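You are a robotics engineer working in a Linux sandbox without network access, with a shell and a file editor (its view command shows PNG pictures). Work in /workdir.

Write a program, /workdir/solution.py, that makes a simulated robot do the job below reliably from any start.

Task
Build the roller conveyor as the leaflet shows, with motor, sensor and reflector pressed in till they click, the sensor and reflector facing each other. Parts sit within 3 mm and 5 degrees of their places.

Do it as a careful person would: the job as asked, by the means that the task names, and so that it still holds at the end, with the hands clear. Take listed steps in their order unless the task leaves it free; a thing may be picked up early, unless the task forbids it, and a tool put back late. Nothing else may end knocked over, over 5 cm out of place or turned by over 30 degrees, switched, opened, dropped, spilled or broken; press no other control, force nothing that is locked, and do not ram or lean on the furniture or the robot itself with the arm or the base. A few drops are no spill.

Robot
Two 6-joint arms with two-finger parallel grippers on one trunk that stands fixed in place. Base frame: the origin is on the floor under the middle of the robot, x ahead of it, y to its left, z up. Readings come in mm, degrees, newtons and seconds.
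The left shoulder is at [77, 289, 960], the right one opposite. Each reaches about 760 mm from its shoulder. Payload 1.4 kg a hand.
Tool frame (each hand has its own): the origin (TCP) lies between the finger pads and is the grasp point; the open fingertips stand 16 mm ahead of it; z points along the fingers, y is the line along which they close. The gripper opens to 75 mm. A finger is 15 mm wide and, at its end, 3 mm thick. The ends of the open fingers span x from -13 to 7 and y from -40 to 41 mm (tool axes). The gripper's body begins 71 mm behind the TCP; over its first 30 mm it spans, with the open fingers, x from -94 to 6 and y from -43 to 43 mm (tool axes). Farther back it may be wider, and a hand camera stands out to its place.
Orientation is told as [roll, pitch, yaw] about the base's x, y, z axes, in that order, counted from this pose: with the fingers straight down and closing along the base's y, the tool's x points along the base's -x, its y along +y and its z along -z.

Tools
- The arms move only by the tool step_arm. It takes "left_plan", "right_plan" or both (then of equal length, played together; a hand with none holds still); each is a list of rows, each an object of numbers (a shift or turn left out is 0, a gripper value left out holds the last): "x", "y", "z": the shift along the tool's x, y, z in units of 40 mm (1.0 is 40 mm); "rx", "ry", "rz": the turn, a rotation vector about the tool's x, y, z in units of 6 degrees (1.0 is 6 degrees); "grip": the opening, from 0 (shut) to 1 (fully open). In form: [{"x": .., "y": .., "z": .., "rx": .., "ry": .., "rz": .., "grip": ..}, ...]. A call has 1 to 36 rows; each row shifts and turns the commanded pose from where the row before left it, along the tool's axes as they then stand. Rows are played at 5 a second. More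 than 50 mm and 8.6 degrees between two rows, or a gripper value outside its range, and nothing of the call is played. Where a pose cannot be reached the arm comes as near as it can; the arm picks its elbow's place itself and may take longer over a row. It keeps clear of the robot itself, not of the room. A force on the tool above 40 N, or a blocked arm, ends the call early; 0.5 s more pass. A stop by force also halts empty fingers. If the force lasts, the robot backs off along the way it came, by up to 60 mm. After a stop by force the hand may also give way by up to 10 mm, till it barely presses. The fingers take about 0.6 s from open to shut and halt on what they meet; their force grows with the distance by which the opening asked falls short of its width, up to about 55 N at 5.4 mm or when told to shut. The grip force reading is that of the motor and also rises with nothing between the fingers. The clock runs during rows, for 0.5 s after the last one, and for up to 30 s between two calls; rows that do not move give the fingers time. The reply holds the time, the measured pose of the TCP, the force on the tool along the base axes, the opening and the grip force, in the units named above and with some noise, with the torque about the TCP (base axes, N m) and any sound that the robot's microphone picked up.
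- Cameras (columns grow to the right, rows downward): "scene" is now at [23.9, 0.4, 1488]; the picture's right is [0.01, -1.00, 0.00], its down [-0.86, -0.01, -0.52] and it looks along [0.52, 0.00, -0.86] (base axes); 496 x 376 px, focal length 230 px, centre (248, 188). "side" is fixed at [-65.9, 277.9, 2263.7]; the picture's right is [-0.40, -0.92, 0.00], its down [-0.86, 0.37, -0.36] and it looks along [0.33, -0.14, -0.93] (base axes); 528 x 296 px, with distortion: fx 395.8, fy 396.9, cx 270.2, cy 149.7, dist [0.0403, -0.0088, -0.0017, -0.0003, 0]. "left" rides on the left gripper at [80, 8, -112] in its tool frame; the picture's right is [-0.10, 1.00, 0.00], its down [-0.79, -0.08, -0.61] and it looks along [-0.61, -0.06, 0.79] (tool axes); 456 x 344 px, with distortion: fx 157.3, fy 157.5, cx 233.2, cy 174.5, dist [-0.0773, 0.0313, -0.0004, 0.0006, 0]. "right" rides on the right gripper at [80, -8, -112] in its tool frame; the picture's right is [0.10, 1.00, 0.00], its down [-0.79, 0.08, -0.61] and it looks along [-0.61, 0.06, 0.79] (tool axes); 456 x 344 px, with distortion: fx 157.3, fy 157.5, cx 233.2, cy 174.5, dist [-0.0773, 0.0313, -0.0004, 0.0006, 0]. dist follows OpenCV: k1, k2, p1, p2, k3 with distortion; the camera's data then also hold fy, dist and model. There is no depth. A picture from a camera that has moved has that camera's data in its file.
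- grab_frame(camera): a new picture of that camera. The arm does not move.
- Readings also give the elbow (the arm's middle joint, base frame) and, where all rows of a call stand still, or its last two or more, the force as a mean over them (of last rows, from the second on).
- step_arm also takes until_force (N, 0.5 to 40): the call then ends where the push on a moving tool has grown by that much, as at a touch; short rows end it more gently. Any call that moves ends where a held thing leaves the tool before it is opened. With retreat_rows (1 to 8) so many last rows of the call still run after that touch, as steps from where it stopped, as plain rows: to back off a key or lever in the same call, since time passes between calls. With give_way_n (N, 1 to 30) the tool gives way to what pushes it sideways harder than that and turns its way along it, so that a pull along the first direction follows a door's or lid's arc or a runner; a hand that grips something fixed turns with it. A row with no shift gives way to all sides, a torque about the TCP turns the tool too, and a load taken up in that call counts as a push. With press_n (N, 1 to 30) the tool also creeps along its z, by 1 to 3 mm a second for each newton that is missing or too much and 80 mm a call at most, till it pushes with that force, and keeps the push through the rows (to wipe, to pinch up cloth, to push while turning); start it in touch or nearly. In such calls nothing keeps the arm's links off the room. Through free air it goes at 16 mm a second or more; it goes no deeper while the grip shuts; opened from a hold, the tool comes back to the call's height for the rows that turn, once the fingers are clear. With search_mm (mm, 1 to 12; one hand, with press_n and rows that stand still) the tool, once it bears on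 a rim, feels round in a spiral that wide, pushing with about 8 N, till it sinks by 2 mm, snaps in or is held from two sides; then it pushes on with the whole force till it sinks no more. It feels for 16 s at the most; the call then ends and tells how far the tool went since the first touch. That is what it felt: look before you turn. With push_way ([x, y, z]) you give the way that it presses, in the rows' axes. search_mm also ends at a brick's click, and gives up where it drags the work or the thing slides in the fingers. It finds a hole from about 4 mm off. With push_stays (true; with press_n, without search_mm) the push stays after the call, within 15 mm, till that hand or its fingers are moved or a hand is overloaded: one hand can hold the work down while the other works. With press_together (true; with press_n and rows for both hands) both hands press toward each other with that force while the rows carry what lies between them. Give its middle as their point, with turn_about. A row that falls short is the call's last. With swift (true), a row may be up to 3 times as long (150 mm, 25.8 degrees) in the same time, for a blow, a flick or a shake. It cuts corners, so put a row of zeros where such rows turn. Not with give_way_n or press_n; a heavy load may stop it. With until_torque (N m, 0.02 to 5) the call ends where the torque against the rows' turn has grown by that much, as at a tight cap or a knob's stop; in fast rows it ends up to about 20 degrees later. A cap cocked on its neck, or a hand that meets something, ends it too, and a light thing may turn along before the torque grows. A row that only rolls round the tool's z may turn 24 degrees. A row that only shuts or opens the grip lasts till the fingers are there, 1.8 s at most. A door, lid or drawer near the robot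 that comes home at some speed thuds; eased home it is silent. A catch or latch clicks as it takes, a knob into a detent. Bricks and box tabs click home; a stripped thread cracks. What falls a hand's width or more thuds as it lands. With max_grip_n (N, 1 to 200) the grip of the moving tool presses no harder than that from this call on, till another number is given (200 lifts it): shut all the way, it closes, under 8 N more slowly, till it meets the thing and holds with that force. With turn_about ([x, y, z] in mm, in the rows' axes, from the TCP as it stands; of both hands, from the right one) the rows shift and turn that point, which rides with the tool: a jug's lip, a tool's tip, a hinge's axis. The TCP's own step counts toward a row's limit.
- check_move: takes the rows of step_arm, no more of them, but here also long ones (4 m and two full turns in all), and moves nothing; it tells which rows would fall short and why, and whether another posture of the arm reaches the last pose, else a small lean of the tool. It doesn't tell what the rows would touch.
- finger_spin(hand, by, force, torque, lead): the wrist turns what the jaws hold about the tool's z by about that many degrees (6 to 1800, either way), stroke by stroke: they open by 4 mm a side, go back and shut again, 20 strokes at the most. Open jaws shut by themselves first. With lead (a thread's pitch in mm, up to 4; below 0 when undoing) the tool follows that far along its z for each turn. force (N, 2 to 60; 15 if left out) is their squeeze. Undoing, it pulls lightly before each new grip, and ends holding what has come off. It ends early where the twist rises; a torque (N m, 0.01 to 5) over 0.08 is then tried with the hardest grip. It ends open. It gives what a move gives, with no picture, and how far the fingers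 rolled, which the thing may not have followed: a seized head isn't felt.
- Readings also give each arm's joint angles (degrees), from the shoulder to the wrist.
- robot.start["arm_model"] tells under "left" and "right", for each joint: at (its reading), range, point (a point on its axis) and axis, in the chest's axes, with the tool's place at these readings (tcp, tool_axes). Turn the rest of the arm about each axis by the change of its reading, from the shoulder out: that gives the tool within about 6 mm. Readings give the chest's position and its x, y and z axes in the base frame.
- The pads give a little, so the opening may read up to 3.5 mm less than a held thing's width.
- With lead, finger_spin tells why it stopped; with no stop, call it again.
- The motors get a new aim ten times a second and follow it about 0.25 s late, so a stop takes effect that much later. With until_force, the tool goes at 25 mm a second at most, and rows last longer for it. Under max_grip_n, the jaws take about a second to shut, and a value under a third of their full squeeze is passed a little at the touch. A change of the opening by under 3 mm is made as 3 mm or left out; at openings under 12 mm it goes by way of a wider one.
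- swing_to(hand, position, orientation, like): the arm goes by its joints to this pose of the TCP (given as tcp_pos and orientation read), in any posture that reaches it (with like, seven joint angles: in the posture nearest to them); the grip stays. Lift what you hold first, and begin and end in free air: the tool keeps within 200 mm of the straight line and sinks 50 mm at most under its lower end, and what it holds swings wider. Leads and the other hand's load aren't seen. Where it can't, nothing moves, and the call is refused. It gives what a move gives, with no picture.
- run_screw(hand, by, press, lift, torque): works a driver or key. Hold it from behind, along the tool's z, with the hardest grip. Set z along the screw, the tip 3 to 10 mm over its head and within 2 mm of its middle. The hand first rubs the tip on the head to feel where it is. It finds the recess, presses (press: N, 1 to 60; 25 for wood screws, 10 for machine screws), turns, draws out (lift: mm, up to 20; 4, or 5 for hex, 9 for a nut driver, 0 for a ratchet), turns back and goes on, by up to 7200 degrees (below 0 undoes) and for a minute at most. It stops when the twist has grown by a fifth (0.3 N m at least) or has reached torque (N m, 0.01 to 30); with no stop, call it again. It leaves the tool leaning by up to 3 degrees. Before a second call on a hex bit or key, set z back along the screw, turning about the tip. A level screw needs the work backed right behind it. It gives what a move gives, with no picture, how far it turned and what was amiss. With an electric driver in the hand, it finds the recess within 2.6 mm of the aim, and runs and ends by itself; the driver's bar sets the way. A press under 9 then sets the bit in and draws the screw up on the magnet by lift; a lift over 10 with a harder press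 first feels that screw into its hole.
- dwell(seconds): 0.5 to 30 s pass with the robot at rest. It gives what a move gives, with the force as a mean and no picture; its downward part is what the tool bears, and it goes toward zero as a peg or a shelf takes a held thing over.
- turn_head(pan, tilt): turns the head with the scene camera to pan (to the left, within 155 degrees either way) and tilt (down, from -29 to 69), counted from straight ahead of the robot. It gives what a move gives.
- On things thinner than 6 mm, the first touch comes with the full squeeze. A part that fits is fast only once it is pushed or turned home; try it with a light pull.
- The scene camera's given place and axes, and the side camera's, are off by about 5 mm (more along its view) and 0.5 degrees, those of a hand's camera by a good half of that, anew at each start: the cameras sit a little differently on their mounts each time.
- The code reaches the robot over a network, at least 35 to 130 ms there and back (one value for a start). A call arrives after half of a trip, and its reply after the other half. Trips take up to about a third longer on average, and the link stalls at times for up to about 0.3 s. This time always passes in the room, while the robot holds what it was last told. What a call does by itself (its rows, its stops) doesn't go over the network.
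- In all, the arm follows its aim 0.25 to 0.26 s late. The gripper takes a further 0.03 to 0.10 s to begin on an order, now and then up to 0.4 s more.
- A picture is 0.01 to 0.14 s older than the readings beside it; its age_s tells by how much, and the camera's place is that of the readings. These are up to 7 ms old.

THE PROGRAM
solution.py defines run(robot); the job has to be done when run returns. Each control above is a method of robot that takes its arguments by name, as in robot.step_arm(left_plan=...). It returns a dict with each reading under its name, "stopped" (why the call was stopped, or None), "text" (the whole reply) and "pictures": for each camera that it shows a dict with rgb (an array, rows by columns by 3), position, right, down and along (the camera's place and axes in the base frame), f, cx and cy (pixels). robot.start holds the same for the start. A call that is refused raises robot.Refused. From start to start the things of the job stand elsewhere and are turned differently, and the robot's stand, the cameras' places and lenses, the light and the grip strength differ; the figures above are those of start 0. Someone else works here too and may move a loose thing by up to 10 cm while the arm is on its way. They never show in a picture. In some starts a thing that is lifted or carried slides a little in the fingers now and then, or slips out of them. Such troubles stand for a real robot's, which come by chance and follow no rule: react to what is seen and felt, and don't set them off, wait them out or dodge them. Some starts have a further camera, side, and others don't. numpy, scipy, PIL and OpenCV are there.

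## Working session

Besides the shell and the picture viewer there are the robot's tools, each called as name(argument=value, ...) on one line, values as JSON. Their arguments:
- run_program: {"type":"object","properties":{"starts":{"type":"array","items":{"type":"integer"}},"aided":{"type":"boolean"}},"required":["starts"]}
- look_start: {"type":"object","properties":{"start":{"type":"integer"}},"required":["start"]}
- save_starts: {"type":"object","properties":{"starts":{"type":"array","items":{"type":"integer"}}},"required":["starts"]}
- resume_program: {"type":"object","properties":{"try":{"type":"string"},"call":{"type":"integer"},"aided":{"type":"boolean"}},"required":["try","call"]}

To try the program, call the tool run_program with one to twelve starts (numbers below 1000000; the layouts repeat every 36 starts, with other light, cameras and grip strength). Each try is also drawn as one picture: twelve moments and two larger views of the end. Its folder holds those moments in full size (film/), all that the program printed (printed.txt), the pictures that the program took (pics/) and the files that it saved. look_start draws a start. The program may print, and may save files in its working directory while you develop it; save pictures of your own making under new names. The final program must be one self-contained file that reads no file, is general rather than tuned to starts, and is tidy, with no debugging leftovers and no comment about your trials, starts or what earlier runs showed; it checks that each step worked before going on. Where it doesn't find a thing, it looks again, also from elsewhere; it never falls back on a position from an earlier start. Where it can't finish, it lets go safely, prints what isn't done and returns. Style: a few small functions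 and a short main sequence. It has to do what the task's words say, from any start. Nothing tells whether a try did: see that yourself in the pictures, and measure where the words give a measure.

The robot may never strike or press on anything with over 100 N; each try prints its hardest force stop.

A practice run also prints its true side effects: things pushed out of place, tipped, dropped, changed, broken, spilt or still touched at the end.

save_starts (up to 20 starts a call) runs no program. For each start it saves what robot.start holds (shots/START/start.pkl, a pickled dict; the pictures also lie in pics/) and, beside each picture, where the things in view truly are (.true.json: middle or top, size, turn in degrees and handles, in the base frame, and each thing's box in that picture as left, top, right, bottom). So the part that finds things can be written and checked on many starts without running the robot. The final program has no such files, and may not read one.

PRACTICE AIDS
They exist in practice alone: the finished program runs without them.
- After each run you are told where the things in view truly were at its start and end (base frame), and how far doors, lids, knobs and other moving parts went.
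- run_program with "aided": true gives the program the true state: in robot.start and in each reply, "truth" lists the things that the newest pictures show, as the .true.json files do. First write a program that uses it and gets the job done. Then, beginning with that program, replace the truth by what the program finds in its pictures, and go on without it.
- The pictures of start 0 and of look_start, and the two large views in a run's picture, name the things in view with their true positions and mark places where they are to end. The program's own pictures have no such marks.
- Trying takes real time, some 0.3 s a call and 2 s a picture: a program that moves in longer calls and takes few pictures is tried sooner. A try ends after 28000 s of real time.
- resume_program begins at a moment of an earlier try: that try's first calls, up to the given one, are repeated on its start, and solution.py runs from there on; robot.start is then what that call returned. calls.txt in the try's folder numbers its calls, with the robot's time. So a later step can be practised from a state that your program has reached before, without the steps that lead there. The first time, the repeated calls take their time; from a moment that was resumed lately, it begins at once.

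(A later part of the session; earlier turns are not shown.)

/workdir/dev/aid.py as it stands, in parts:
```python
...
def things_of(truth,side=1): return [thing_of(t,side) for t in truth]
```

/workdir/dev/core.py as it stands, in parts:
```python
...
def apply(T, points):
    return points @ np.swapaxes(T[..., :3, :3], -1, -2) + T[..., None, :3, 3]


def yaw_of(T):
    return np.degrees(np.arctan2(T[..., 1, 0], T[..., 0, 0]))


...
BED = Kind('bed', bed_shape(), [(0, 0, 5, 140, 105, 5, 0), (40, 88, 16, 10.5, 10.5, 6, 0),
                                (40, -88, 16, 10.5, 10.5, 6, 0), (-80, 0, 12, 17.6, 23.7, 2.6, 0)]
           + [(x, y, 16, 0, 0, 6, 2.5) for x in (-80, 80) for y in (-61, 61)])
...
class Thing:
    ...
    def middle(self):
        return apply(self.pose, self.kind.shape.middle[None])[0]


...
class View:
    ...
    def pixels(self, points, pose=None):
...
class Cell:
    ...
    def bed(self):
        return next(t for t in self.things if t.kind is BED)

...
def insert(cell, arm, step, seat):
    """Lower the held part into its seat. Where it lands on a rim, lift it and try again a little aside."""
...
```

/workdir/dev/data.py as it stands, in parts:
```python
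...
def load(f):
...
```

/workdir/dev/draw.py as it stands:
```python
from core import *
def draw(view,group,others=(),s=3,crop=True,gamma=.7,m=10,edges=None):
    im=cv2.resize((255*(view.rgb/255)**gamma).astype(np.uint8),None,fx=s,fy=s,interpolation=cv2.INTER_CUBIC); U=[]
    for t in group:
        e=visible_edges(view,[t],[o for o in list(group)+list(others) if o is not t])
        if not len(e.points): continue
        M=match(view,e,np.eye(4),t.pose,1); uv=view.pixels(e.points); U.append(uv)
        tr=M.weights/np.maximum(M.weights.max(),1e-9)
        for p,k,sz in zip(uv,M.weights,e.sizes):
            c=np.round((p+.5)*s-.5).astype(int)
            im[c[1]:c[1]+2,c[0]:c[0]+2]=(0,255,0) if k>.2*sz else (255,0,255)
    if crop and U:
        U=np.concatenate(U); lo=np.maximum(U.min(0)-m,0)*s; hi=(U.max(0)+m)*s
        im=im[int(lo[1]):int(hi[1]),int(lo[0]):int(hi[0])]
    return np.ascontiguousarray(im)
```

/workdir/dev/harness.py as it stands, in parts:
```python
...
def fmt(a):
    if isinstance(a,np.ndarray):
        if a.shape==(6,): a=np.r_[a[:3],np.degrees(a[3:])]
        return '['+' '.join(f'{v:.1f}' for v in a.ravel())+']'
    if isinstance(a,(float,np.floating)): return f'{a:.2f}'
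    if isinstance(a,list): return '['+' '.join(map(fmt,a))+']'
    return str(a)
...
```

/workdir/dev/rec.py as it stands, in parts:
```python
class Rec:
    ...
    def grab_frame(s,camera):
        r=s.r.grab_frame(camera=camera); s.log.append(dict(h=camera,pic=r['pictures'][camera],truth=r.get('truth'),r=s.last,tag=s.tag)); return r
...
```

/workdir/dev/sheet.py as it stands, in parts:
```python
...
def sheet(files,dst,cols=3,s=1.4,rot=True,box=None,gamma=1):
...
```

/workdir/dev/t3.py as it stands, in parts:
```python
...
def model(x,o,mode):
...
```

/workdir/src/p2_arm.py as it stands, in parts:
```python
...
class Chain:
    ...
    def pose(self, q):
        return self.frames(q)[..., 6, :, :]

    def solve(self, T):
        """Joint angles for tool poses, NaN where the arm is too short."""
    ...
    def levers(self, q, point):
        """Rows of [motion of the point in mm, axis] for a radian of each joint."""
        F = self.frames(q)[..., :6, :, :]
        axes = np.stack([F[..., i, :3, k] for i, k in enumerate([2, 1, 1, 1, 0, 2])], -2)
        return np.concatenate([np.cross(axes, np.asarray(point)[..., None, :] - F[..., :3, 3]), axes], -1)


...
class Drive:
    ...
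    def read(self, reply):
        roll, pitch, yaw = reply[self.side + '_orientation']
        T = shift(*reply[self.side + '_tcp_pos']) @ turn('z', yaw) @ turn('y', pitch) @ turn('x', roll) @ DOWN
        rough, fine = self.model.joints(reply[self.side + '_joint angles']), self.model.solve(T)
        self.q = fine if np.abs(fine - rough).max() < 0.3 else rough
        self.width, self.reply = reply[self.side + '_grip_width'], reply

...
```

```bash
cd /workdir/runs; grep -v ' find ' 017_start0/notes.txt | cut -c1-300 | head -70
```

```text
46 126s spot [565.0 -360.0 755.0] True
46 126s STEP 0 motor
48 131s twins 0.92 [0.59 0.49 0.96]
48 131s refresh motor 1.00 0.96 13.41 off [7.9 4.3 -5.6]
48 131s take motor 22.62 1 122 60.00
50 141s close 32 0.82 76.07 [5.1 -5.6 -0.6 -0.2 0.0 0.5]
57 150s close 0 0.83 79.77 [0.3 -2.0 0.6 0.2 0.2 2.5]
60 154s close None 0.72 83.36 [-6.2 0.6 -0.5 -0.1 0.1 0.8]
63 159s gripped 29.40 30 [-1.1 0.4 0.2 0.4 -1.3 0.4]
65 161s load 0.79 50.09 [0.9 0.0 -0.7 -0.2 0.6 -0.4] 29.40
65 161s detour inf 17.47
68 173s load 0.83 50.75 [-0.0 0.0 -0.1 0.0 -0.4 -0.1] 29.40
71 178s down 2 [0.3 -0.5 1.5 0.2 0.4 -0.0]
72 180s down 6 [0.6 0.3 2.7 0.2 0.3 -0.2]
77 190s twins 0.91 [0.77 0.54 0.55]
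77 190s refresh motor 1.00 0.91 4.25 off [5.9 -5.5 -2.9]
77 190s refresh end stop 1.00 0.85 14.23 off [-1.8 -3.8 1.0]
77 190s take motor 13.46 1 33 75.00
79 199s close 32 0.77 72.78 [-1.6 3.4 -2.5 -0.1 -0.2 1.1]
81 201s close 0 0.79 84.41 [0.3 -0.2 -0.8 -0.3 -0.2 0.4]
83 203s close None 0.78 95.50 [0.2 -0.2 -0.8 -1.6 0.8 -0.6]
85 206s gripped 55.40 57 [0.6 -1.9 -2.0 -1.1 0.2 0.6]
87 208s load 0.76 76.31 [0.1 -0.1 -0.8 1.0 -1.3 0.5] 55.40
87 208s detour inf 7.82
90 219s load 0.63 78.58 [-1.1 0.5 -0.6 0.1 1.2 -0.2] 55.40
91 220s EVENT step_arm stopped in row 4 (right hand): the force on the tool passed its limit at 49 N (the readings are from after the stop); the commanded pose is now the measured one [right joints allow a turn about the tool's z of: [130.0, -120.0] stops so far: 1, the hardest at 49 N stopped in ro
91 220s TROUBLE the right arm was stopped: stopped in row 4 (right hand): the force on the tool passed its limit at 49 N (the readings are from after the stop); the commanded pose is now the measured one
93 224s detour inf 7.82
96 236s load 0.69 79.62 [-0.4 -0.2 0.4 0.1 1.1 -0.0] 55.40
109 284s down 2 [189.1 -350.5 -421.8 -22.8 -9.2 -53.8]
110 286s EVENT step_arm stopped in row 8 (right hand): the arm was blocked; the commanded pose is now the measured one [right joints allow a turn about the tool's z of: [70.0, -50.0] the right forearm leant on something, up to 18 N stops so far: 2, the hardest at 49 N stopped in row 8 (right hand): 
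110 286s TROUBLE the right arm was stopped: stopped in row 8 (right hand): the arm was blocked; the commanded pose is now the measured one
114 295s twins -0.18 [-0.17 -0.17 -0.17]
114 295s refresh motor 1.00 0.02 88.02 off [308.4 14.4 -356.7]
114 295s TROUBLE something has been moved
120 309s EVENT step_arm None [right hand out of reach, approached as far as the arm can: row 18 (row 18: joint 4 at its end (1 is at the shoulder); short by 6.0 mm and 2.0 degrees) right joints allow a turn about the tool's z of: [50.0, -80.0] heard: thud stops so far: 2, the hardest at 49 N]
121 309s spot [565.0 -360.0 755.0] True
124 323s spot [655.0 435.0 755.0] True
127 331s spot [490.0 330.0 755.0] True
131 340s spot [400.0 -480.0 755.0] True
133 347s EVENT step_arm stopped in row 8 (right hand): the force on the tool passed its limit at 44 N (the readings are from after the stop) (hand on the robot's body); the commanded pose is now the measured one [right joints allow a turn about the tool's z of: [80.0, -160.0] stops so far: 3, the ha
133 347s TROUBLE the right arm was stopped: stopped in row 8 (right hand): the force on the tool passed its limit at 44 N (the readings are from after the stop) (hand on the robot's body); the commanded pose is now the measured one
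139 355s spot [565.0 -360.0 755.0] True
140 360s EVENT step_arm stopped in row 10 (right hand): the arm was blocked; the commanded pose is now the measured one [right hand out of reach, approached as far as the arm can: row 9 (row 9: the arm would meet the robot's body; short by 6.0 mm and 1.0 degrees) right joints allow a turn about the 
140 360s TROUBLE the right arm was stopped: stopped in row 10 (right hand): the arm was blocked; the commanded pose is now the measured one
145 368s spot [565.0 -360.0 755.0] True
149 378s spot [655.0 435.0 755.0] True
153 386s spot [490.0 330.0 755.0] True
156 394s spot [400.0 -480.0 755.0] True
160 403s spot [205.0 480.0 755.0] True
163 414s EVENT step_arm stopped in row 16 (right hand): the force on the tool passed its limit at 43 N (the readings are from after the stop) (hand on the robot's body); the commanded pose is now the measured one [right hand out of reach, approached as far as the arm can: row 15 (row 15: the arm wou
163 414s TROUBLE the right arm was stopped: stopped in row 16 (right hand): the force on the tool passed its limit at 43 N (the readings are from after the stop) (hand on the robot's body); the commanded pose is now the measured one
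170 423s spot [565.0 -360.0 755.0] True
174 432s spot [655.0 435.0 755.0] True
178 440s spot [490.0 330.0 755.0] True
182 449s spot [400.0 -480.0 755.0] True
186 457s spot [205.0 480.0 755.0] True
188 465s EVENT step_arm stopped in row 8 (right hand): the force on the tool passed its limit at 59 N (the readings are from after the stop); the commanded pose is now the measured one [right joints allow a turn about the tool's z of: [10.0, -20.0] stops so far: 6, the hardest at 59 N stopped in row
188 465s TROUBLE the right arm was stopped: stopped in row 8 (right hand): the force on the tool passed its limit at 59 N (the readings are from after the stop); the commanded pose is now the measured one
195 474s spot [565.0 -360.0 755.0] True
199 483s spot [655.0 435.0 755.0] True
203 492s spot [490.0 330.0 755.0] True
207 501s spot [400.0 -480.0 755.0] True
210 512s spot [205.0 -480.0 755.0] True
211 516s EVENT step_arm stopped in row 7 (right hand): the force on the tool passed its limit at 40 N (the readings are from after the stop); the commanded pose is now the measured one [right hand out of reach, approached as far as the arm can: row 7 (row 7: joint 5 at its end (1 is at the shoulder)
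211 516s TROUBLE the right arm was stopped: stopped in row 7 (right hand): the force on the tool passed its limit at 40 N (the readings are from after the stop); the commanded pose is now the measured one
215 522s EVENT step_arm stopped in row 5 (right hand): the force on the tool passed its limit at 40 N (the readings are from after the stop); the commanded pose is now the measured one [right hand out of reach, approached as far as the arm can: row 4 (row 4: joint 1 at its end (1 is at the shoulder)
215 522s TROUBLE the right arm was stopped: stopped in row 5 (right hand): the force on the tool passed its limit at 40 N (the readings are from after the stop); the commanded pose is now the measured one
```

```bash
cd /workdir/runs; sed -n 85,112p 017_start0/calls.txt | cut -c1-260; grep '^91 ' 017_start0/notes.txt | head -1; grep '^110 ' 017_start0/notes.txt | head -1; ls 017_start0/ov; ls 017_start0/film
```

```text
85 206.5 s step_arm
86 208.5 s step_arm
87 208.6 s grab_frame
88 214.0 s step_arm
89 218.8 s step_arm
90 218.8 s grab_frame
91 220.1 s step_arm
92 221.1 s step_arm
93 223.8 s step_arm
94 233.6 s step_arm
95 235.8 s step_arm
96 235.8 s grab_frame
97 243.7 s step_arm
98 244.4 s step_arm
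99 247.2 s step_arm
100 253.2 s step_arm
101 254.4 s step_arm
102 258.8 s step_arm
103 266.6 s step_arm
104 269.8 s step_arm
105 270.8 s step_arm
106 271.6 s step_arm
107 278.6 s step_arm
108 279.3 s step_arm
109 283.7 s step_arm
110 285.8 s step_arm
111 288.6 s step_arm
112 289.4 s step_arm
91 220s EVENT step_arm stopped in row 4 (right hand): the force on the tool passed its limit at 49 N (the readings are from after the stop); the commanded pose is now the measured one [right joints allow a turn about the tool's z of: [130.0, -120.0] stops so far: 1, the hardest at 49 N stopped in row 4 (right hand): the force on the tool passed its limit at 49 N (the readings are from after the stop); the commanded pose is now the measured one]
110 286s EVENT step_arm stopped in row 8 (right hand): the arm was blocked; the commanded pose is now the measured one [right joints allow a turn about the tool's z of: [70.0, -50.0] the right forearm leant on something, up to 18 N stops so far: 2, the hardest at 49 N stopped in row 8 (right hand): the arm was blocked; the commanded pose is now the measured one]
0065_load.jpg
0068_load.jpg
0087_load.jpg
0090_load.jpg
0096_load.jpg
00_0s.png
01_32s.png
02_64s.png
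03_88s.png
04_119s.png
05_149s.png
06_199s.png
07_267s.png
08_323s.png
09_365s.png
10_447s.png
11_524s.png
```

```bash
cd /workdir/runs; grep -v ' find ' 017_start14/notes.txt | cut -c1-220 | head -90
```

```text
41 99s STEP 0 motor
44 109s twins 1.00 [0.94 0.68 1.10]
44 109s refresh motor 1.00 1.10 13.84 off [9.3 1.4 -0.8]
44 109s take motor 22.14 1 25 75.00
46 119s close 32 0.84 91.08 [1.5 0.7 1.2 0.1 0.5 -0.1]
49 122s close 0 0.80 92.35 [0.0 -0.1 1.7 0.0 -0.0 0.4]
53 126s close None 0.67 92.38 [-2.6 -1.8 0.6 0.4 0.2 2.0]
56 131s gripped 58.30 57 [0.4 -0.4 0.4 1.7 -0.3 0.9]
58 132s load 0.53 74.32 [-0.1 -0.0 -0.9 0.2 -0.8 -0.8] 58.30
58 132s detour inf 16.33
61 148s load 0.39 73.70 [-0.1 -0.0 0.3 0.1 0.5 -0.0] 58.10
63 152s down 2 [-2.0 -0.7 0.4 -0.1 0.3 0.0]
64 153s down 6 [-1.0 -3.8 0.6 -0.8 0.4 -0.1]
71 175s twins 0.09 [0.03 -0.02 0.13]
71 175s refresh motor 1.00 0.34 64.71 off [6.1 18.7 -0.1]
71 175s refresh steel roller 1.00 0.65 4.88 off [-4.7 -1.0 0.1]
71 175s TROUBLE something has been moved
78 191s twins 0.91 [0.63 0.46 0.45]
78 191s refresh motor 1.00 0.91 5.92 off [1.3 -4.9 -2.3]
78 191s refresh steel roller 1.00 0.57 9.02 off [1.2 -6.3 -0.8]
78 191s take motor 11.28 0 85 75.00
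80 202s close 32 0.84 116.13 [0.5 -2.6 0.3 0.1 0.2 -0.9]
83 205s close 0 0.77 115.40 [1.0 -0.1 -0.1 -0.2 0.1 -0.5]
86 208s close None 0.68 112.84 [0.3 0.7 0.7 0.2 -0.0 0.4]
87 210s gripped 55.50 57 [-0.8 0.8 0.2 0.4 0.5 0.2]
89 213s load 0.80 92.99 [0.7 -0.1 -0.1 0.1 0.8 0.2] 55.50
89 213s detour inf 6.82
92 226s load 0.66 92.01 [-0.1 0.1 0.2 -0.0 0.2 -0.3] 55.50
94 230s down 2 [-0.9 -0.3 1.9 -0.0 0.4 -0.1]
95 231s down 6 [-1.7 -0.2 2.0 -0.2 0.1 0.2]
100 242s twins 0.82 [0.54 0.65 0.59]
100 242s refresh motor 1.00 0.82 8.31 off [0.8 2.7 -3.6]
100 242s take motor 0.12 0 5 48.00
102 246s close 32 0.80 74.36 [0.3 3.0 -0.9 0.3 0.2 -0.5]
104 248s close 0 0.76 82.49 [0.1 -0.2 0.6 0.4 0.3 0.3]
106 250s close None 0.72 93.06 [1.5 -1.0 0.4 0.4 -0.0 0.0]
107 251s gripped 27.40 28 [2.0 -0.1 1.0 0.4 -0.0 0.2]
109 254s load 0.71 57.41 [0.2 -0.3 -0.1 0.3 0.1 0.1] 27.40
112 262s load 0.72 57.32 [-0.2 -0.2 0.0 0.0 0.2 -0.1] 27.40
112 262s bed 0.87 224.52 [-0.8 -1.6 -0.3 0.2 -0.0 -0.2]
114 264s load 0.57 57.09 [-0.1 -0.0 0.1 0.0 -0.5 -0.0] 27.40
114 264s bed 0.86 203.99 [-0.6 -0.8 -0.8 0.3 -0.0 -0.1]
118 267s load 0.54 56.87 [0.1 0.1 -0.2 0.0 -0.9 -0.0] 27.40
118 267s bed 0.86 203.95 [0.7 -1.2 -0.5 -0.1 -0.1 -0.1]
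123 273s aimed 0 [0.3 -0.1 -3.7 -0.1 0.2 -0.1]
124 275s lowered [-1.0 -1.9 3.2 0.0 0.2 -0.2]
125 276s home [-0.3 0.6 -1.2 -0.1 0.2 0.1]
126 278s press 10 778.68 [-1.70 0.70 12.00] , -110.0]
chest position: [-0.2, 0.0, 960.1]
chest axes: [[1.0, 0.0, 0.0002], [0.0, 1.0, 0.0001], [-0.0002, -0.0001, 1.0]]
head pan, tilt: [0.0, 60.0]
127 280s press 18 777.94 [2.90 0.30 20.20] , -110.0]
chest position: [-0.3, 0.0, 960.1]
chest axes: [[1.0, 0.0, 0.0003], [0.0, 1.0, 0.0001], [-0.0003, -0.0001, 1.0]]
head pan, tilt: [0.0, 60.0]
128 281s press 25 774.21 [-3.00 0.80 26.10] , -110.0]
chest position: [-0.4, 0.0, 960.1]
chest axes: [[1.0, 0.0, 0.0005], [0.0, 1.0, 0.0001], [-0.0005, -0.0001, 1.0]]
head pan, tilt: [0.0, 60.0]
129 283s EVENT step_arm stopped in row 6 (left hand): the arm was blocked; the commanded pose is now the measured one [left joints allow a turn about the tool's z of: [130.0, -110.0] stops so far: 1 stopped in row 6 (lef
129 283s TROUBLE the left arm was stopped: stopped in row 6 (left hand): the arm was blocked; the commanded pose is now the measured one
133 291s load 0.69 58.99 [-1.2 -0.1 -0.6 -0.0 6.2 -0.1] 27.40
133 291s bed 0.87 242.75 [-0.2 -0.7 -0.6 0.3 -0.1 -0.1]
135 293s load 0.59 57.59 [0.4 0.1 -0.8 0.0 0.6 0.1] 27.40
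135 293s bed 0.83 196.19 [-0.5 -0.9 -0.8 0.2 -0.1 0.0]
138 296s load 0.56 57.06 [0.1 0.0 -0.3 0.0 0.4 0.0] 27.40
138 296s bed 0.81 188.37 [0.3 -0.9 -0.4 0.2 -0.2 -0.0]
139 297s aimed 0 [-0.2 0.4 -2.6 -0.3 -1.0 0.4]
140 299s lowered [0.5 -1.5 2.2 -0.1 -0.3 0.1]
142 300s load 0.57 46.22 [0.1 0.0 -0.3 0.0 -0.6 0.0] 27.40
142 300s bed 0.81 185.51 [0.2 -0.8 -0.5 0.0 -0.3 0.0]
147 305s aimed 1 [0.7 0.3 -0.1 -0.3 0.3 0.4]
148 306s lowered [-1.0 -0.9 1.9 0.0 0.3 0.0]
150 308s load 0.56 57.49 [0.5 0.2 -0.4 0.0 0.8 0.1] 27.40
150 308s bed 0.79 190.54 [0.8 -0.6 -0.9 -0.2 -0.4 -0.1]
152 310s aimed 2 [0.4 0.6 -2.6 -0.6 -0.7 0.2]
153 312s lowered [-3.8 -0.1 0.7 -0.1 0.5 -0.1]
155 313s load 0.55 58.39 [1.4 0.3 -1.4 0.0 0.6 0.1] 27.40
155 313s bed 0.83 190.74 [-0.0 -1.0 -0.6 -0.1 -0.2 -0.1]
156 314s aimed 3 [0.5 -0.5 -1.4 -0.4 -0.3 0.3]
157 315s lowered [-2.6 -1.0 1.0 -0.1 0.3 0.0]
159 316s load 0.61 49.38 [-0.3 -0.0 -0.2 0.0 0.2 0.1] 27.40
159 316s bed 0.81 185.31 [0.3 -1.4 -0.7 -0.2 -0.2 -0.1]
164 321s aimed 4 [0.5 -0.2 -0.3 -0.4 -0.6 0.2]
165 323s lowered [-5.8 -0.2 -0.8 0.0 0.8 -0.0]
167 324s load 0.64 59.20 [1.1 0.3 -1.0 0.1 0.3 0.1] 27.40
167 324s bed 0.82 190.61 [0.4 -1.4 -1.0 -0.1 -0.2 -0.1]
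168 325s aimed 5 [0.3 -0.5 -1.4 -0.3 -0.2 0.3]
169 327s lowered [-2.1 -1.7 -0.9 -0.1 0.2 -0.0]
171 328s load 0.70 61.82 [0.6 0.2 -0.9 0.1 0.4 0.2] 27.40
```

```bash
cd /workdir; cat dev/sheet.py | head -30; python - <<'E'
from PIL import Image
ims=[Image.open(f'/workdir/runs/017_start0/ov/{n}_load.jpg').resize((456,344)) for n in ('0087','0090','0096')]
ims+=[Image.open(f'/workdir/runs/017_start0/film/{n}.png').convert('RGB').resize((456,344)) for n in ('06_199s','07_267s','08_323s')]
S=Image.new('RGB',(456*3,344*2))
for i,m in enumerate(ims): S.paste(m,(456*(i%3),344*(i//3)))
S.save('/workdir/view/a.png')
E
```

```text
import sys,glob
from PIL import Image, ImageDraw
def sheet(files,dst,cols=3,s=1.4,rot=True,box=None,gamma=1):
    ims=[]
    for f in files:
        m=Image.open(f).convert('RGB') if isinstance(f,str) else Image.fromarray(f)
        if rot: m=m.rotate(180)
        if box: m=m.crop(box)
        if gamma!=1: m=m.point(lambda v:int(255*(v/255)**gamma))
        m=m.resize((int(m.width*s),int(m.height*s)),Image.BICUBIC)
        if isinstance(f,str): ImageDraw.Draw(m).text((3,3),f.split('/')[-1],fill=(255,255,0))
        ims.append(m)
    w,h=max(m.width for m in ims),max(m.height for m in ims); rows=-(-len(ims)//cols)
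    o=Image.new('RGB',(w*cols,h*rows))
    for i,m in enumerate(ims): o.paste(m,(i%cols*w,i//cols*h))
    o.save(dst)
```

View /workdir/view/a.png

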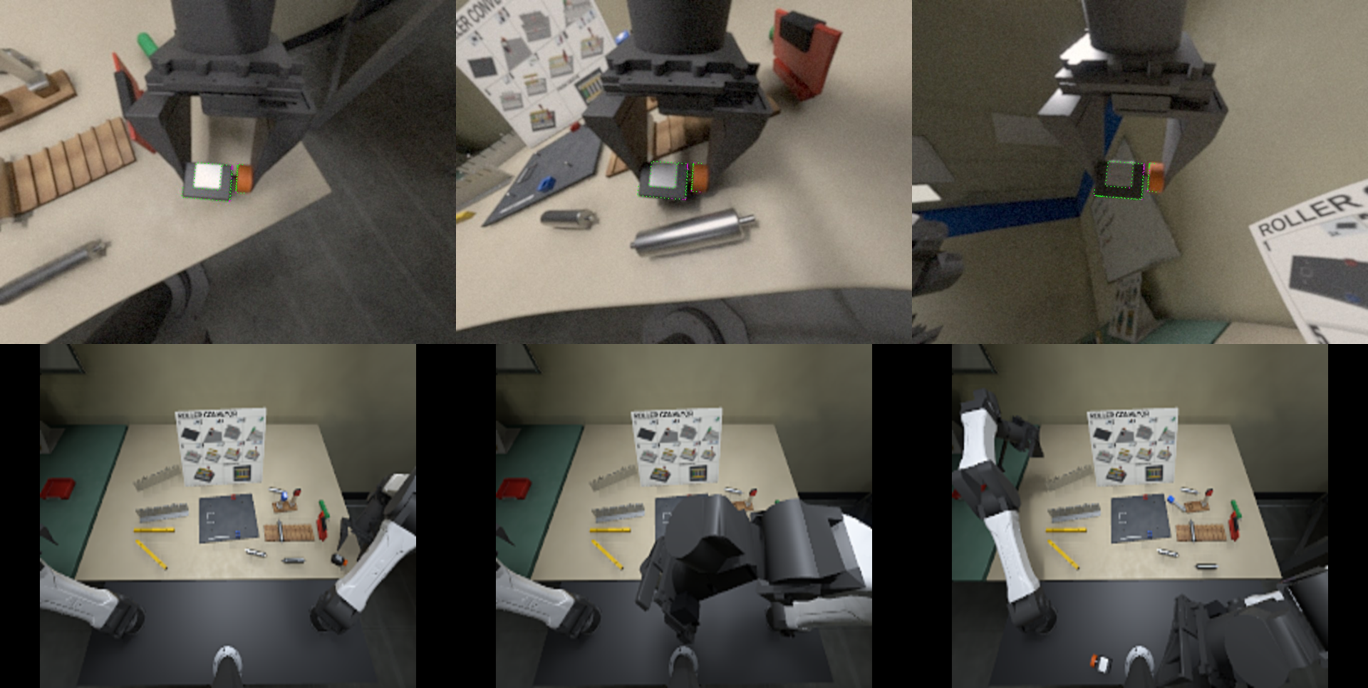

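```bash
cd /workdir/dev; cat aid.py; cat > e1.py <<'E'
import sys,glob,pickle
from harness import *
def rel(run):
    for f in sorted(glob.glob(f'/workdir/runs/{run}/dump/*_bed.pkl')+glob.glob(f'/workdir/runs/{run}/dump/*_check.pkl')):
        v,things,d,truth=pickle.load(open(f,'rb')); T=things_of(truth)
        part=things[0]; bed=next(t for t in things if t.kind is BED)
        tb=[t for t in T if t.kind is BED]; tp=[t for t in T if t.kind is part.kind]
        if not tb or not tp: print(f[-14:],'none'); continue
        tp=min(tp,key=lambda t:norm(t.middle-part.middle))
        e=apply(inv(bed.pose),part.middle[None])[0]; t=apply(inv(tb[0].pose),tp.middle[None])[0]
        print(f.split('/')[-1],part.kind.name,'est',fmt(e),'true',fmt(t),'err',fmt(e-t),'yaw',fmt(yaw_of(inv(bed.pose)@part.pose)),fmt(yaw_of(inv(tb[0].pose)@tp.pose)))
if __name__=='__main__':
    for r in sys.argv[1:]: rel(r)
E
python e1.py 017_start24 017_start14 | head -30; python - <<'E'
import pickle,sys
sys.path.insert(0,'/workdir/dev')
from harness import *
v,things,d,truth=pickle.load(open('/workdir/runs/017_start14/dump/0118_bed.pkl','rb'))
for t in truth: 
    if 'motor' in str(t) or 'bed' in str(t): print(t)
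E
```

```text
from core import *
KINDS={'conveyor bed':BED,'drive roller':DRIVE_ROLLER,'steel roller':ROLLER,'end stop':STOP,'gear motor':MOTOR,'guide rail':RAIL,'light sensor':SENSOR,'reflector':REFLECTOR,'post stand':STAND,'roller cradle':CRADLE,'side frame':FRAME}
def thing_of(t,side=1):
    k=KINDS.get(t['name'],LEAFLET); c=t['centre']; z=t['foot_top_z'][0]; y=t['yaw']
    if k in(ROLLER,DRIVE_ROLLER): T=flat(*c,y+90)
    elif k is FRAME: T=flat(c[0],c[1],z,y+180)@shift(y=-11.5)
    elif k is MOTOR:
        T=flat(*c,y-90)@turn('x',side*t['tilt'])@shift(-8.5,0,-17)
    elif k in(STOP,SENSOR,REFLECTOR): T=flat(c[0],c[1],z,y+(90 if k is SENSOR else -90))
    elif k is LEAFLET: T=flat(c[0],c[1],740,y+90)@shift(-96)
    else: T=flat(c[0],c[1],z,y)
    return Thing(k,T)
def things_of(truth,side=1): return [thing_of(t,side) for t in truth]
0063_bed.pkl motor est [-78.8 5.7 51.9] true [-78.9 4.5 52.1] err [0.0 1.2 -0.2] yaw 89.74 -90.00
0065_bed.pkl motor est [-79.7 7.5 40.1] true [-79.8 5.6 40.1] err [0.1 2.0 0.1] yaw 89.92 -90.00
0067_bed.pkl motor est [-79.6 8.1 37.4] true [-79.7 6.6 38.1] err [0.1 1.5 -0.6] yaw 89.87 -90.00
0081_bed.pkl motor est [-95.4 -21.1 46.6] true [-77.7 7.1 49.1] err [-17.7 -28.1 -2.5] yaw 90.35 -90.00
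0083_bed.pkl motor est [-84.0 -11.5 38.2] true [-78.9 8.4 36.1] err [-5.1 -19.9 2.2] yaw 89.10 -90.00
0087_bed.pkl motor est [-85.0 6.6 59.9] true [-77.7 6.4 56.1] err [-7.2 0.1 3.8] yaw 89.63 -90.00
0091_bed.pkl motor est [-81.0 8.1 64.3] true [-78.7 6.9 53.1] err [-2.3 1.3 11.3] yaw 89.65 -90.00
0112_bed.pkl motor est [-80.9 10.7 59.9] true [-81.3 6.2 64.1] err [0.4 4.5 -4.1] yaw 90.44 -89.00
0114_bed.pkl motor est [-81.2 8.6 39.8] true [-81.2 4.2 43.1] err [-0.0 4.4 -3.3] yaw 90.37 -89.00
0118_bed.pkl motor est [-80.2 8.3 38.0] true [-80.2 4.2 41.1] err [0.0 4.1 -3.0] yaw 90.06 -89.00
0133_bed.pkl motor est [-80.0 9.7 58.6] true [-80.2 5.2 63.1] err [0.3 4.5 -4.5] yaw 90.16 -89.00
0135_bed.pkl motor est [-80.3 5.9 36.2] true [-80.1 1.2 39.1] err [-0.2 4.7 -2.8] yaw 89.80 -90.00
0138_bed.pkl motor est [-80.1 6.5 36.5] true [-80.1 2.2 39.1] err [0.0 4.3 -2.6] yaw 89.76 -90.00
0142_bed.pkl motor est [-80.0 5.2 31.3] true [-80.1 1.2 33.1] err [0.1 4.0 -1.8] yaw 89.86 -90.00
0150_bed.pkl motor est [-79.2 6.4 34.1] true [-79.2 3.2 36.1] err [-0.0 3.2 -1.9] yaw 89.78 -90.00
0155_bed.pkl motor est [-79.3 7.9 32.9] true [-79.3 6.2 34.1] err [-0.0 1.7 -1.2] yaw 89.59 -90.00
0159_bed.pkl motor est [-80.0 7.0 31.9] true [-80.2 5.2 33.1] err [0.3 1.8 -1.1] yaw 89.83 -89.00
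0167_bed.pkl motor est [-79.4 6.6 33.1] true [-79.3 6.2 33.1] err [-0.1 0.4 0.1] yaw 89.64 -89.00
0171_bed.pkl motor est [-79.7 6.1 33.7] true [-79.3 7.2 33.1] err [-0.4 -1.2 0.7] yaw 89.58 -89.00
0176_bed.pkl motor est [-79.9 12.3 33.8] true [-79.5 13.2 33.1] err [-0.4 -0.9 0.8] yaw 89.95 -89.00
0182_bed.pkl motor est [-79.6 9.1 34.6] true [-79.4 10.2 34.1] err [-0.1 -1.2 0.5] yaw 89.94 -89.00
0185_bed.pkl motor est [-80.8 9.7 33.2] true [-80.4 10.2 33.1] err [-0.4 -0.5 0.1] yaw 90.00 -89.00
0193_bed.pkl motor est [-80.9 6.4 34.1] true [-80.4 9.2 33.1] err [-0.5 -2.8 1.1] yaw 89.89 -89.00
0201_bed.pkl motor est [-78.1 11.3 36.9] true [-77.5 14.3 35.1] err [-0.6 -3.0 1.8] yaw 90.02 -88.00
0209_bed.pkl motor est [-79.0 10.5 36.1] true [-78.5 13.3 34.1] err [-0.5 -2.7 2.0] yaw 89.83 -88.00
0217_bed.pkl motor est [-79.2 9.8 36.1] true [-78.5 12.3 35.1] err [-0.7 -2.5 1.0] yaw 89.69 -88.00
0246_bed.pkl motor est [-75.5 10.2 58.9] true [-75.3 6.4 62.1] err [-0.3 3.8 -3.2] yaw 90.01 -89.00
0248_bed.pkl motor est [-77.4 8.4 41.9] true [-77.2 4.3 45.1] err [-0.2 4.0 -3.1] yaw 90.10 -89.00
0251_bed.pkl motor est [-80.8 8.5 37.1] true [-81.2 4.2 40.1] err [0.4 4.3 -3.0] yaw 89.89 -89.00
0263_bed.pkl motor est [-79.1 8.3 60.6] true [-79.2 3.2 65.1] err [0.1 5.1 -4.4] yaw 89.94 -89.00
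{'name': 'conveyor bed', 'centre': [515.0, 98.0, 752.0], 'size': [280.0, 210.0, 24.0], 'yaw': -92.0, 'tilt': 0, 'foot_top_z': [740.0, 764.0]}
{'name': 'gear motor', 'centre': [522.0, 178.0, 781.0], 'size': [28.0, 56.0, 34.0], 'yaw': -91.0, 'tilt': 1, 'foot_top_z': [764.0, 798.0]}
```

```bash
cd /workdir; cat solution.py; cat > solution.py <<'E'
import sys; sys.path.insert(0,'/workdir/dev')
from harness import *
def tr(robot,side):
    r=robot.grab_frame(camera=side); T=things_of(r['truth']); b=[t for t in T if t.kind is BED][0]; m=[t for t in r['truth'] if 'motor' in t['name']][0]
    print('motor',fmt(apply(inv(b.pose),np.array([m['centre']]))[0]),m['tilt'],m['yaw'],'bed',fmt(b.pose[:3,3]))
def run(robot):
    cell,_,_=pickle.load(open('/workdir/runs/017_start14/step0.pkl','rb')); a=cell.arms[0]; a.robot=robot; a.read(robot.start)
    tr(robot,'left')
    dq=np.linalg.solve(a.chain.levers(a.joints,a.pose[:3,3]).T,[0,0,-1,0,0,0]); T=a.model.pose(a.q)
    way=T[:3,:3].T@(a.model.levers(a.q,T[:3,3]).T@dq)[:3]; print(way,a.q.round(1))
    r=robot.step_arm(left_plan=[{'x':0}]*3,press_n=18,search_mm=6,push_way=way.tolist())
    print([l for l in r['text'].splitlines() if not l.startswith(('right_','chest','head'))]); tr(robot,'left')
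E
```

```text
import sys; sys.path.insert(0,'/workdir/dev')
from harness import job
def run(robot): job(robot,upto=3)
```

resume_program(try="017_start14", call=123, aided=true)

```text
start 14: the program ran to its end; ended at 292 s after 3 calls; force stops 0; side effects: conv motor is still touched; picture: runs/018_start14/film.png
truly, at the start (base frame, mm): conveyor bed middle [515.0, 98.0, 752.0], turned -92.0 degrees; side frame middle [455.0, 451.0, 775.0], turned -108.0 degrees; guide rail middle [359.0, 254.0, 748.0], turned -91.0 degrees; side frame middle [725.0, 411.0, 775.0], turned -17.0 degrees; guide rail middle [296.0, 242.0, 748.0], turned 84.0 degrees; drive roller middle [292.0, -74.0, 751.0], turned 158.0 degrees; steel roller middle [396.0, -413.0, 751.0], turned -56.0 degrees; steel roller middle [327.0, 57.0, 751.0], turned -13.0 degrees; steel roller middle [420.0, -146.0, 759.0], turned -79.0 degrees; steel roller middle [312.0, -194.0, 751.0], turned 24.0 degrees; end stop middle [608.0, -381.0, 770.0], turned -77.0 degrees; gear motor middle [726.0, -323.0, 754.0], turned -48.0 degrees; light sensor middle [546.0, -202.0, 800.0], turned -90.0 degrees; reflector middle [546.0, -267.0, 800.0], turned -90.0 degrees; roller cradle middle [428.0, -188.0, 746.0], turned -79.0 degrees; post stand middle [546.0, -234.0, 749.0], turned -90.0 degrees
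truly, at the end (base frame, mm): conveyor bed middle [515.0, 98.0, 752.0], turned -92.0 degrees; side frame middle [455.0, 451.0, 775.0], turned -108.0 degrees; guide rail middle [359.0, 254.0, 748.0], turned -91.0 degrees; side frame middle [725.0, 411.0, 775.0], turned -17.0 degrees; guide rail middle [296.0, 242.0, 748.0], turned 84.0 degrees; drive roller middle [292.0, -74.0, 751.0], turned 158.0 degrees; steel roller middle [396.0, -413.0, 751.0], turned -56.0 degrees; steel roller middle [327.0, 57.0, 751.0], turned -13.0 degrees; steel roller middle [420.0, -146.0, 759.0], turned -79.0 degrees; steel roller middle [312.0, -194.0, 751.0], turned 24.0 degrees; end stop middle [608.0, -381.0, 770.0], turned -77.0 degrees; gear motor middle [528.0, 176.0, 773.0], turned -91.0 degrees; light sensor middle [546.0, -202.0, 800.0], turned -90.0 degrees; reflector middle [546.0, -267.0, 800.0], turned -90.0 degrees; conveyor leaflet middle [768.0, -28.0, 873.0], turned -99.0 degrees; roller cradle middle [428.0, -188.0, 746.0], turned -79.0 degrees
motor [-80.2 3.2 39.0] 2 -92.0 bed [515.0 98.0 740.0]
[ 0.08251374 -0.04383867  0.99483195] [-14.9  62.5 -36.4 -29.7   3.   11.4]
['time_s: 292.3', 'left_tcp_pos: [522.5, 175.6, 779.1]', 'left_orientation: [2.7, -4.8, -2.7]', 'left_force: [4.1, 1.6, 11.9]', 'left_mean force: [-3.58, 1.22, 8.21]', 'left_torque: [-0.17, -0.14, -0.04]', 'left_grip_width: 27.4', 'left_gripper_force: 55.8', 'left_joint angles: [15.2, 64.3, 0.0, 51.4, 60.2, 93.7, 12.4]', 'left_elbow: [309.0, 232.0, 1073.9]', "left joints allow a turn about the tool's z of: [130.0, -100.0]", 'the left tool went since the first touch: [1.0, -0.7, 0.2]']
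motor [-78.4 10.3 33.0] 1 -91.0 bed [515.0 98.0 740.0]
```

```bash
cd /workdir/dev; cat draw.py; ls ../runs/017_start14/pics | head -70 | tr '\n' ' '; cat > e2.py <<'E'
from harness import *
from PIL import Image
import glob
def load(run,call,tag):
    v,things,d,truth=pickle.load(open(f'/workdir/runs/{run}/dump/{call:04d}_{tag}.pkl','rb'))
    grabs=[int(l.split()[0]) for l in open(f'/workdir/runs/{run}/calls.txt') if 'grab_frame' in l]
    return v,things,truth,grabs.index(call)
E
python - <<'E'
import sys; sys.path.insert(0,'/workdir/dev')
from e2 import *
print(load('017_start14',118,'bed')[3])
E
```

```text
from core import *
def draw(view,group,others=(),s=3,crop=True,gamma=.7,m=10,edges=None):
    im=cv2.resize((255*(view.rgb/255)**gamma).astype(np.uint8),None,fx=s,fy=s,interpolation=cv2.INTER_CUBIC); U=[]
    for t in group:
        e=visible_edges(view,[t],[o for o in list(group)+list(others) if o is not t])
        if not len(e.points): continue
        M=match(view,e,np.eye(4),t.pose,1); uv=view.pixels(e.points); U.append(uv)
        tr=M.weights/np.maximum(M.weights.max(),1e-9)
        for p,k,sz in zip(uv,M.weights,e.sizes):
            c=np.round((p+.5)*s-.5).astype(int)
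            im[c[1]:c[1]+2,c[0]:c[0]+2]=(0,255,0) if k>.2*sz else (255,0,255)
    if crop and U:
        U=np.concatenate(U); lo=np.maximum(U.min(0)-m,0)*s; hi=(U.max(0)+m)*s
        im=im[int(lo[1]):int(hi[1]),int(lo[0]):int(hi[0])]
    return np.ascontiguousarray(im)
000_left.json 000_left.png 000_right.json 000_right.png 000_scene.json 000_scene.png 000_side.json 000_side.png 004_scene.json 004_scene.png 007_left.json 007_left.png 009_left.json 009_left.png 012_left.json 012_left.png 014_left.json 014_left.png 017_left.json 017_left.png 019_left.json 019_left.png 022_left.json 022_left.png 024_left.json 024_left.png 027_left.json 027_left.png 032_right.json 032_right.png 034_right.json 034_right.png 037_right.json 037_right.png 039_right.json 039_right.png 042_right.json 042_right.png 044_right.json 044_right.png 047_right.json 047_right.png 049_right.json 049_right.png 052_right.json 052_right.png 056_right.json 056_right.png 059_right.json 059_right.png 062_right.json 062_right.png 067_right.json 067_right.png 073_right.json 073_right.png 077_right.json 077_right.png 090_left.json 090_left.png 096_scene.json 096_scene.png 098_left.json 098_left.png 101_left.json 101_left.png 104_left.json 104_left.png 107_left.json 107_left.png 40
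```

```bash
cd /workdir/dev; cat > e2.py <<'E'
from harness import *
from PIL import Image
import glob
def load(run,call,tag):
    v,things,d,truth=pickle.load(open(f'/workdir/runs/{run}/dump/{call:04d}_{tag}.pkl','rb'))
    if v.rgb is None:
        grabs=[int(l.split()[0]) for l in open(f'/workdir/runs/{run}/calls.txt') if 'grab_frame' in l]
        P=[p for p in sorted(glob.glob(f'/workdir/runs/{run}/pics/*.png')) if '/000_' not in p]
        v.rgb=np.array(Image.open(P[grabs.index(call)]).convert('RGB'))
    v.light=cv2.GaussianBlur(255*(v.rgb.astype(np.float32)/255)**2,(0,0),.6)
    return v,things,truth
def zoom(v,things,s=8,m=25,group=None):
    uv=v.pixels(apply(things[0].pose,things[0].kind.shape.corners)); lo=np.maximum(uv.min(0)-m,0).astype(int)*s; hi=(uv.max(0)+m).astype(int)*s
    return [draw(v,g,s=s,crop=False)[lo[1]:hi[1],lo[0]:hi[0]][::-1,::-1] for g in ([],things)]
if __name__=='__main__':
    from sheet import sheet
    ims=[]
    for r,c in (('017_start14',118),('017_start24',67)):
        v,t,_=load(r,c,'bed'); ims+=zoom(v,t,s=7,m=18)
    sheet([np.ascontiguousarray(i) for i in ims],'/workdir/view/a.png',2,1,False)
E
python e2.py
```

```text
(no output)
```

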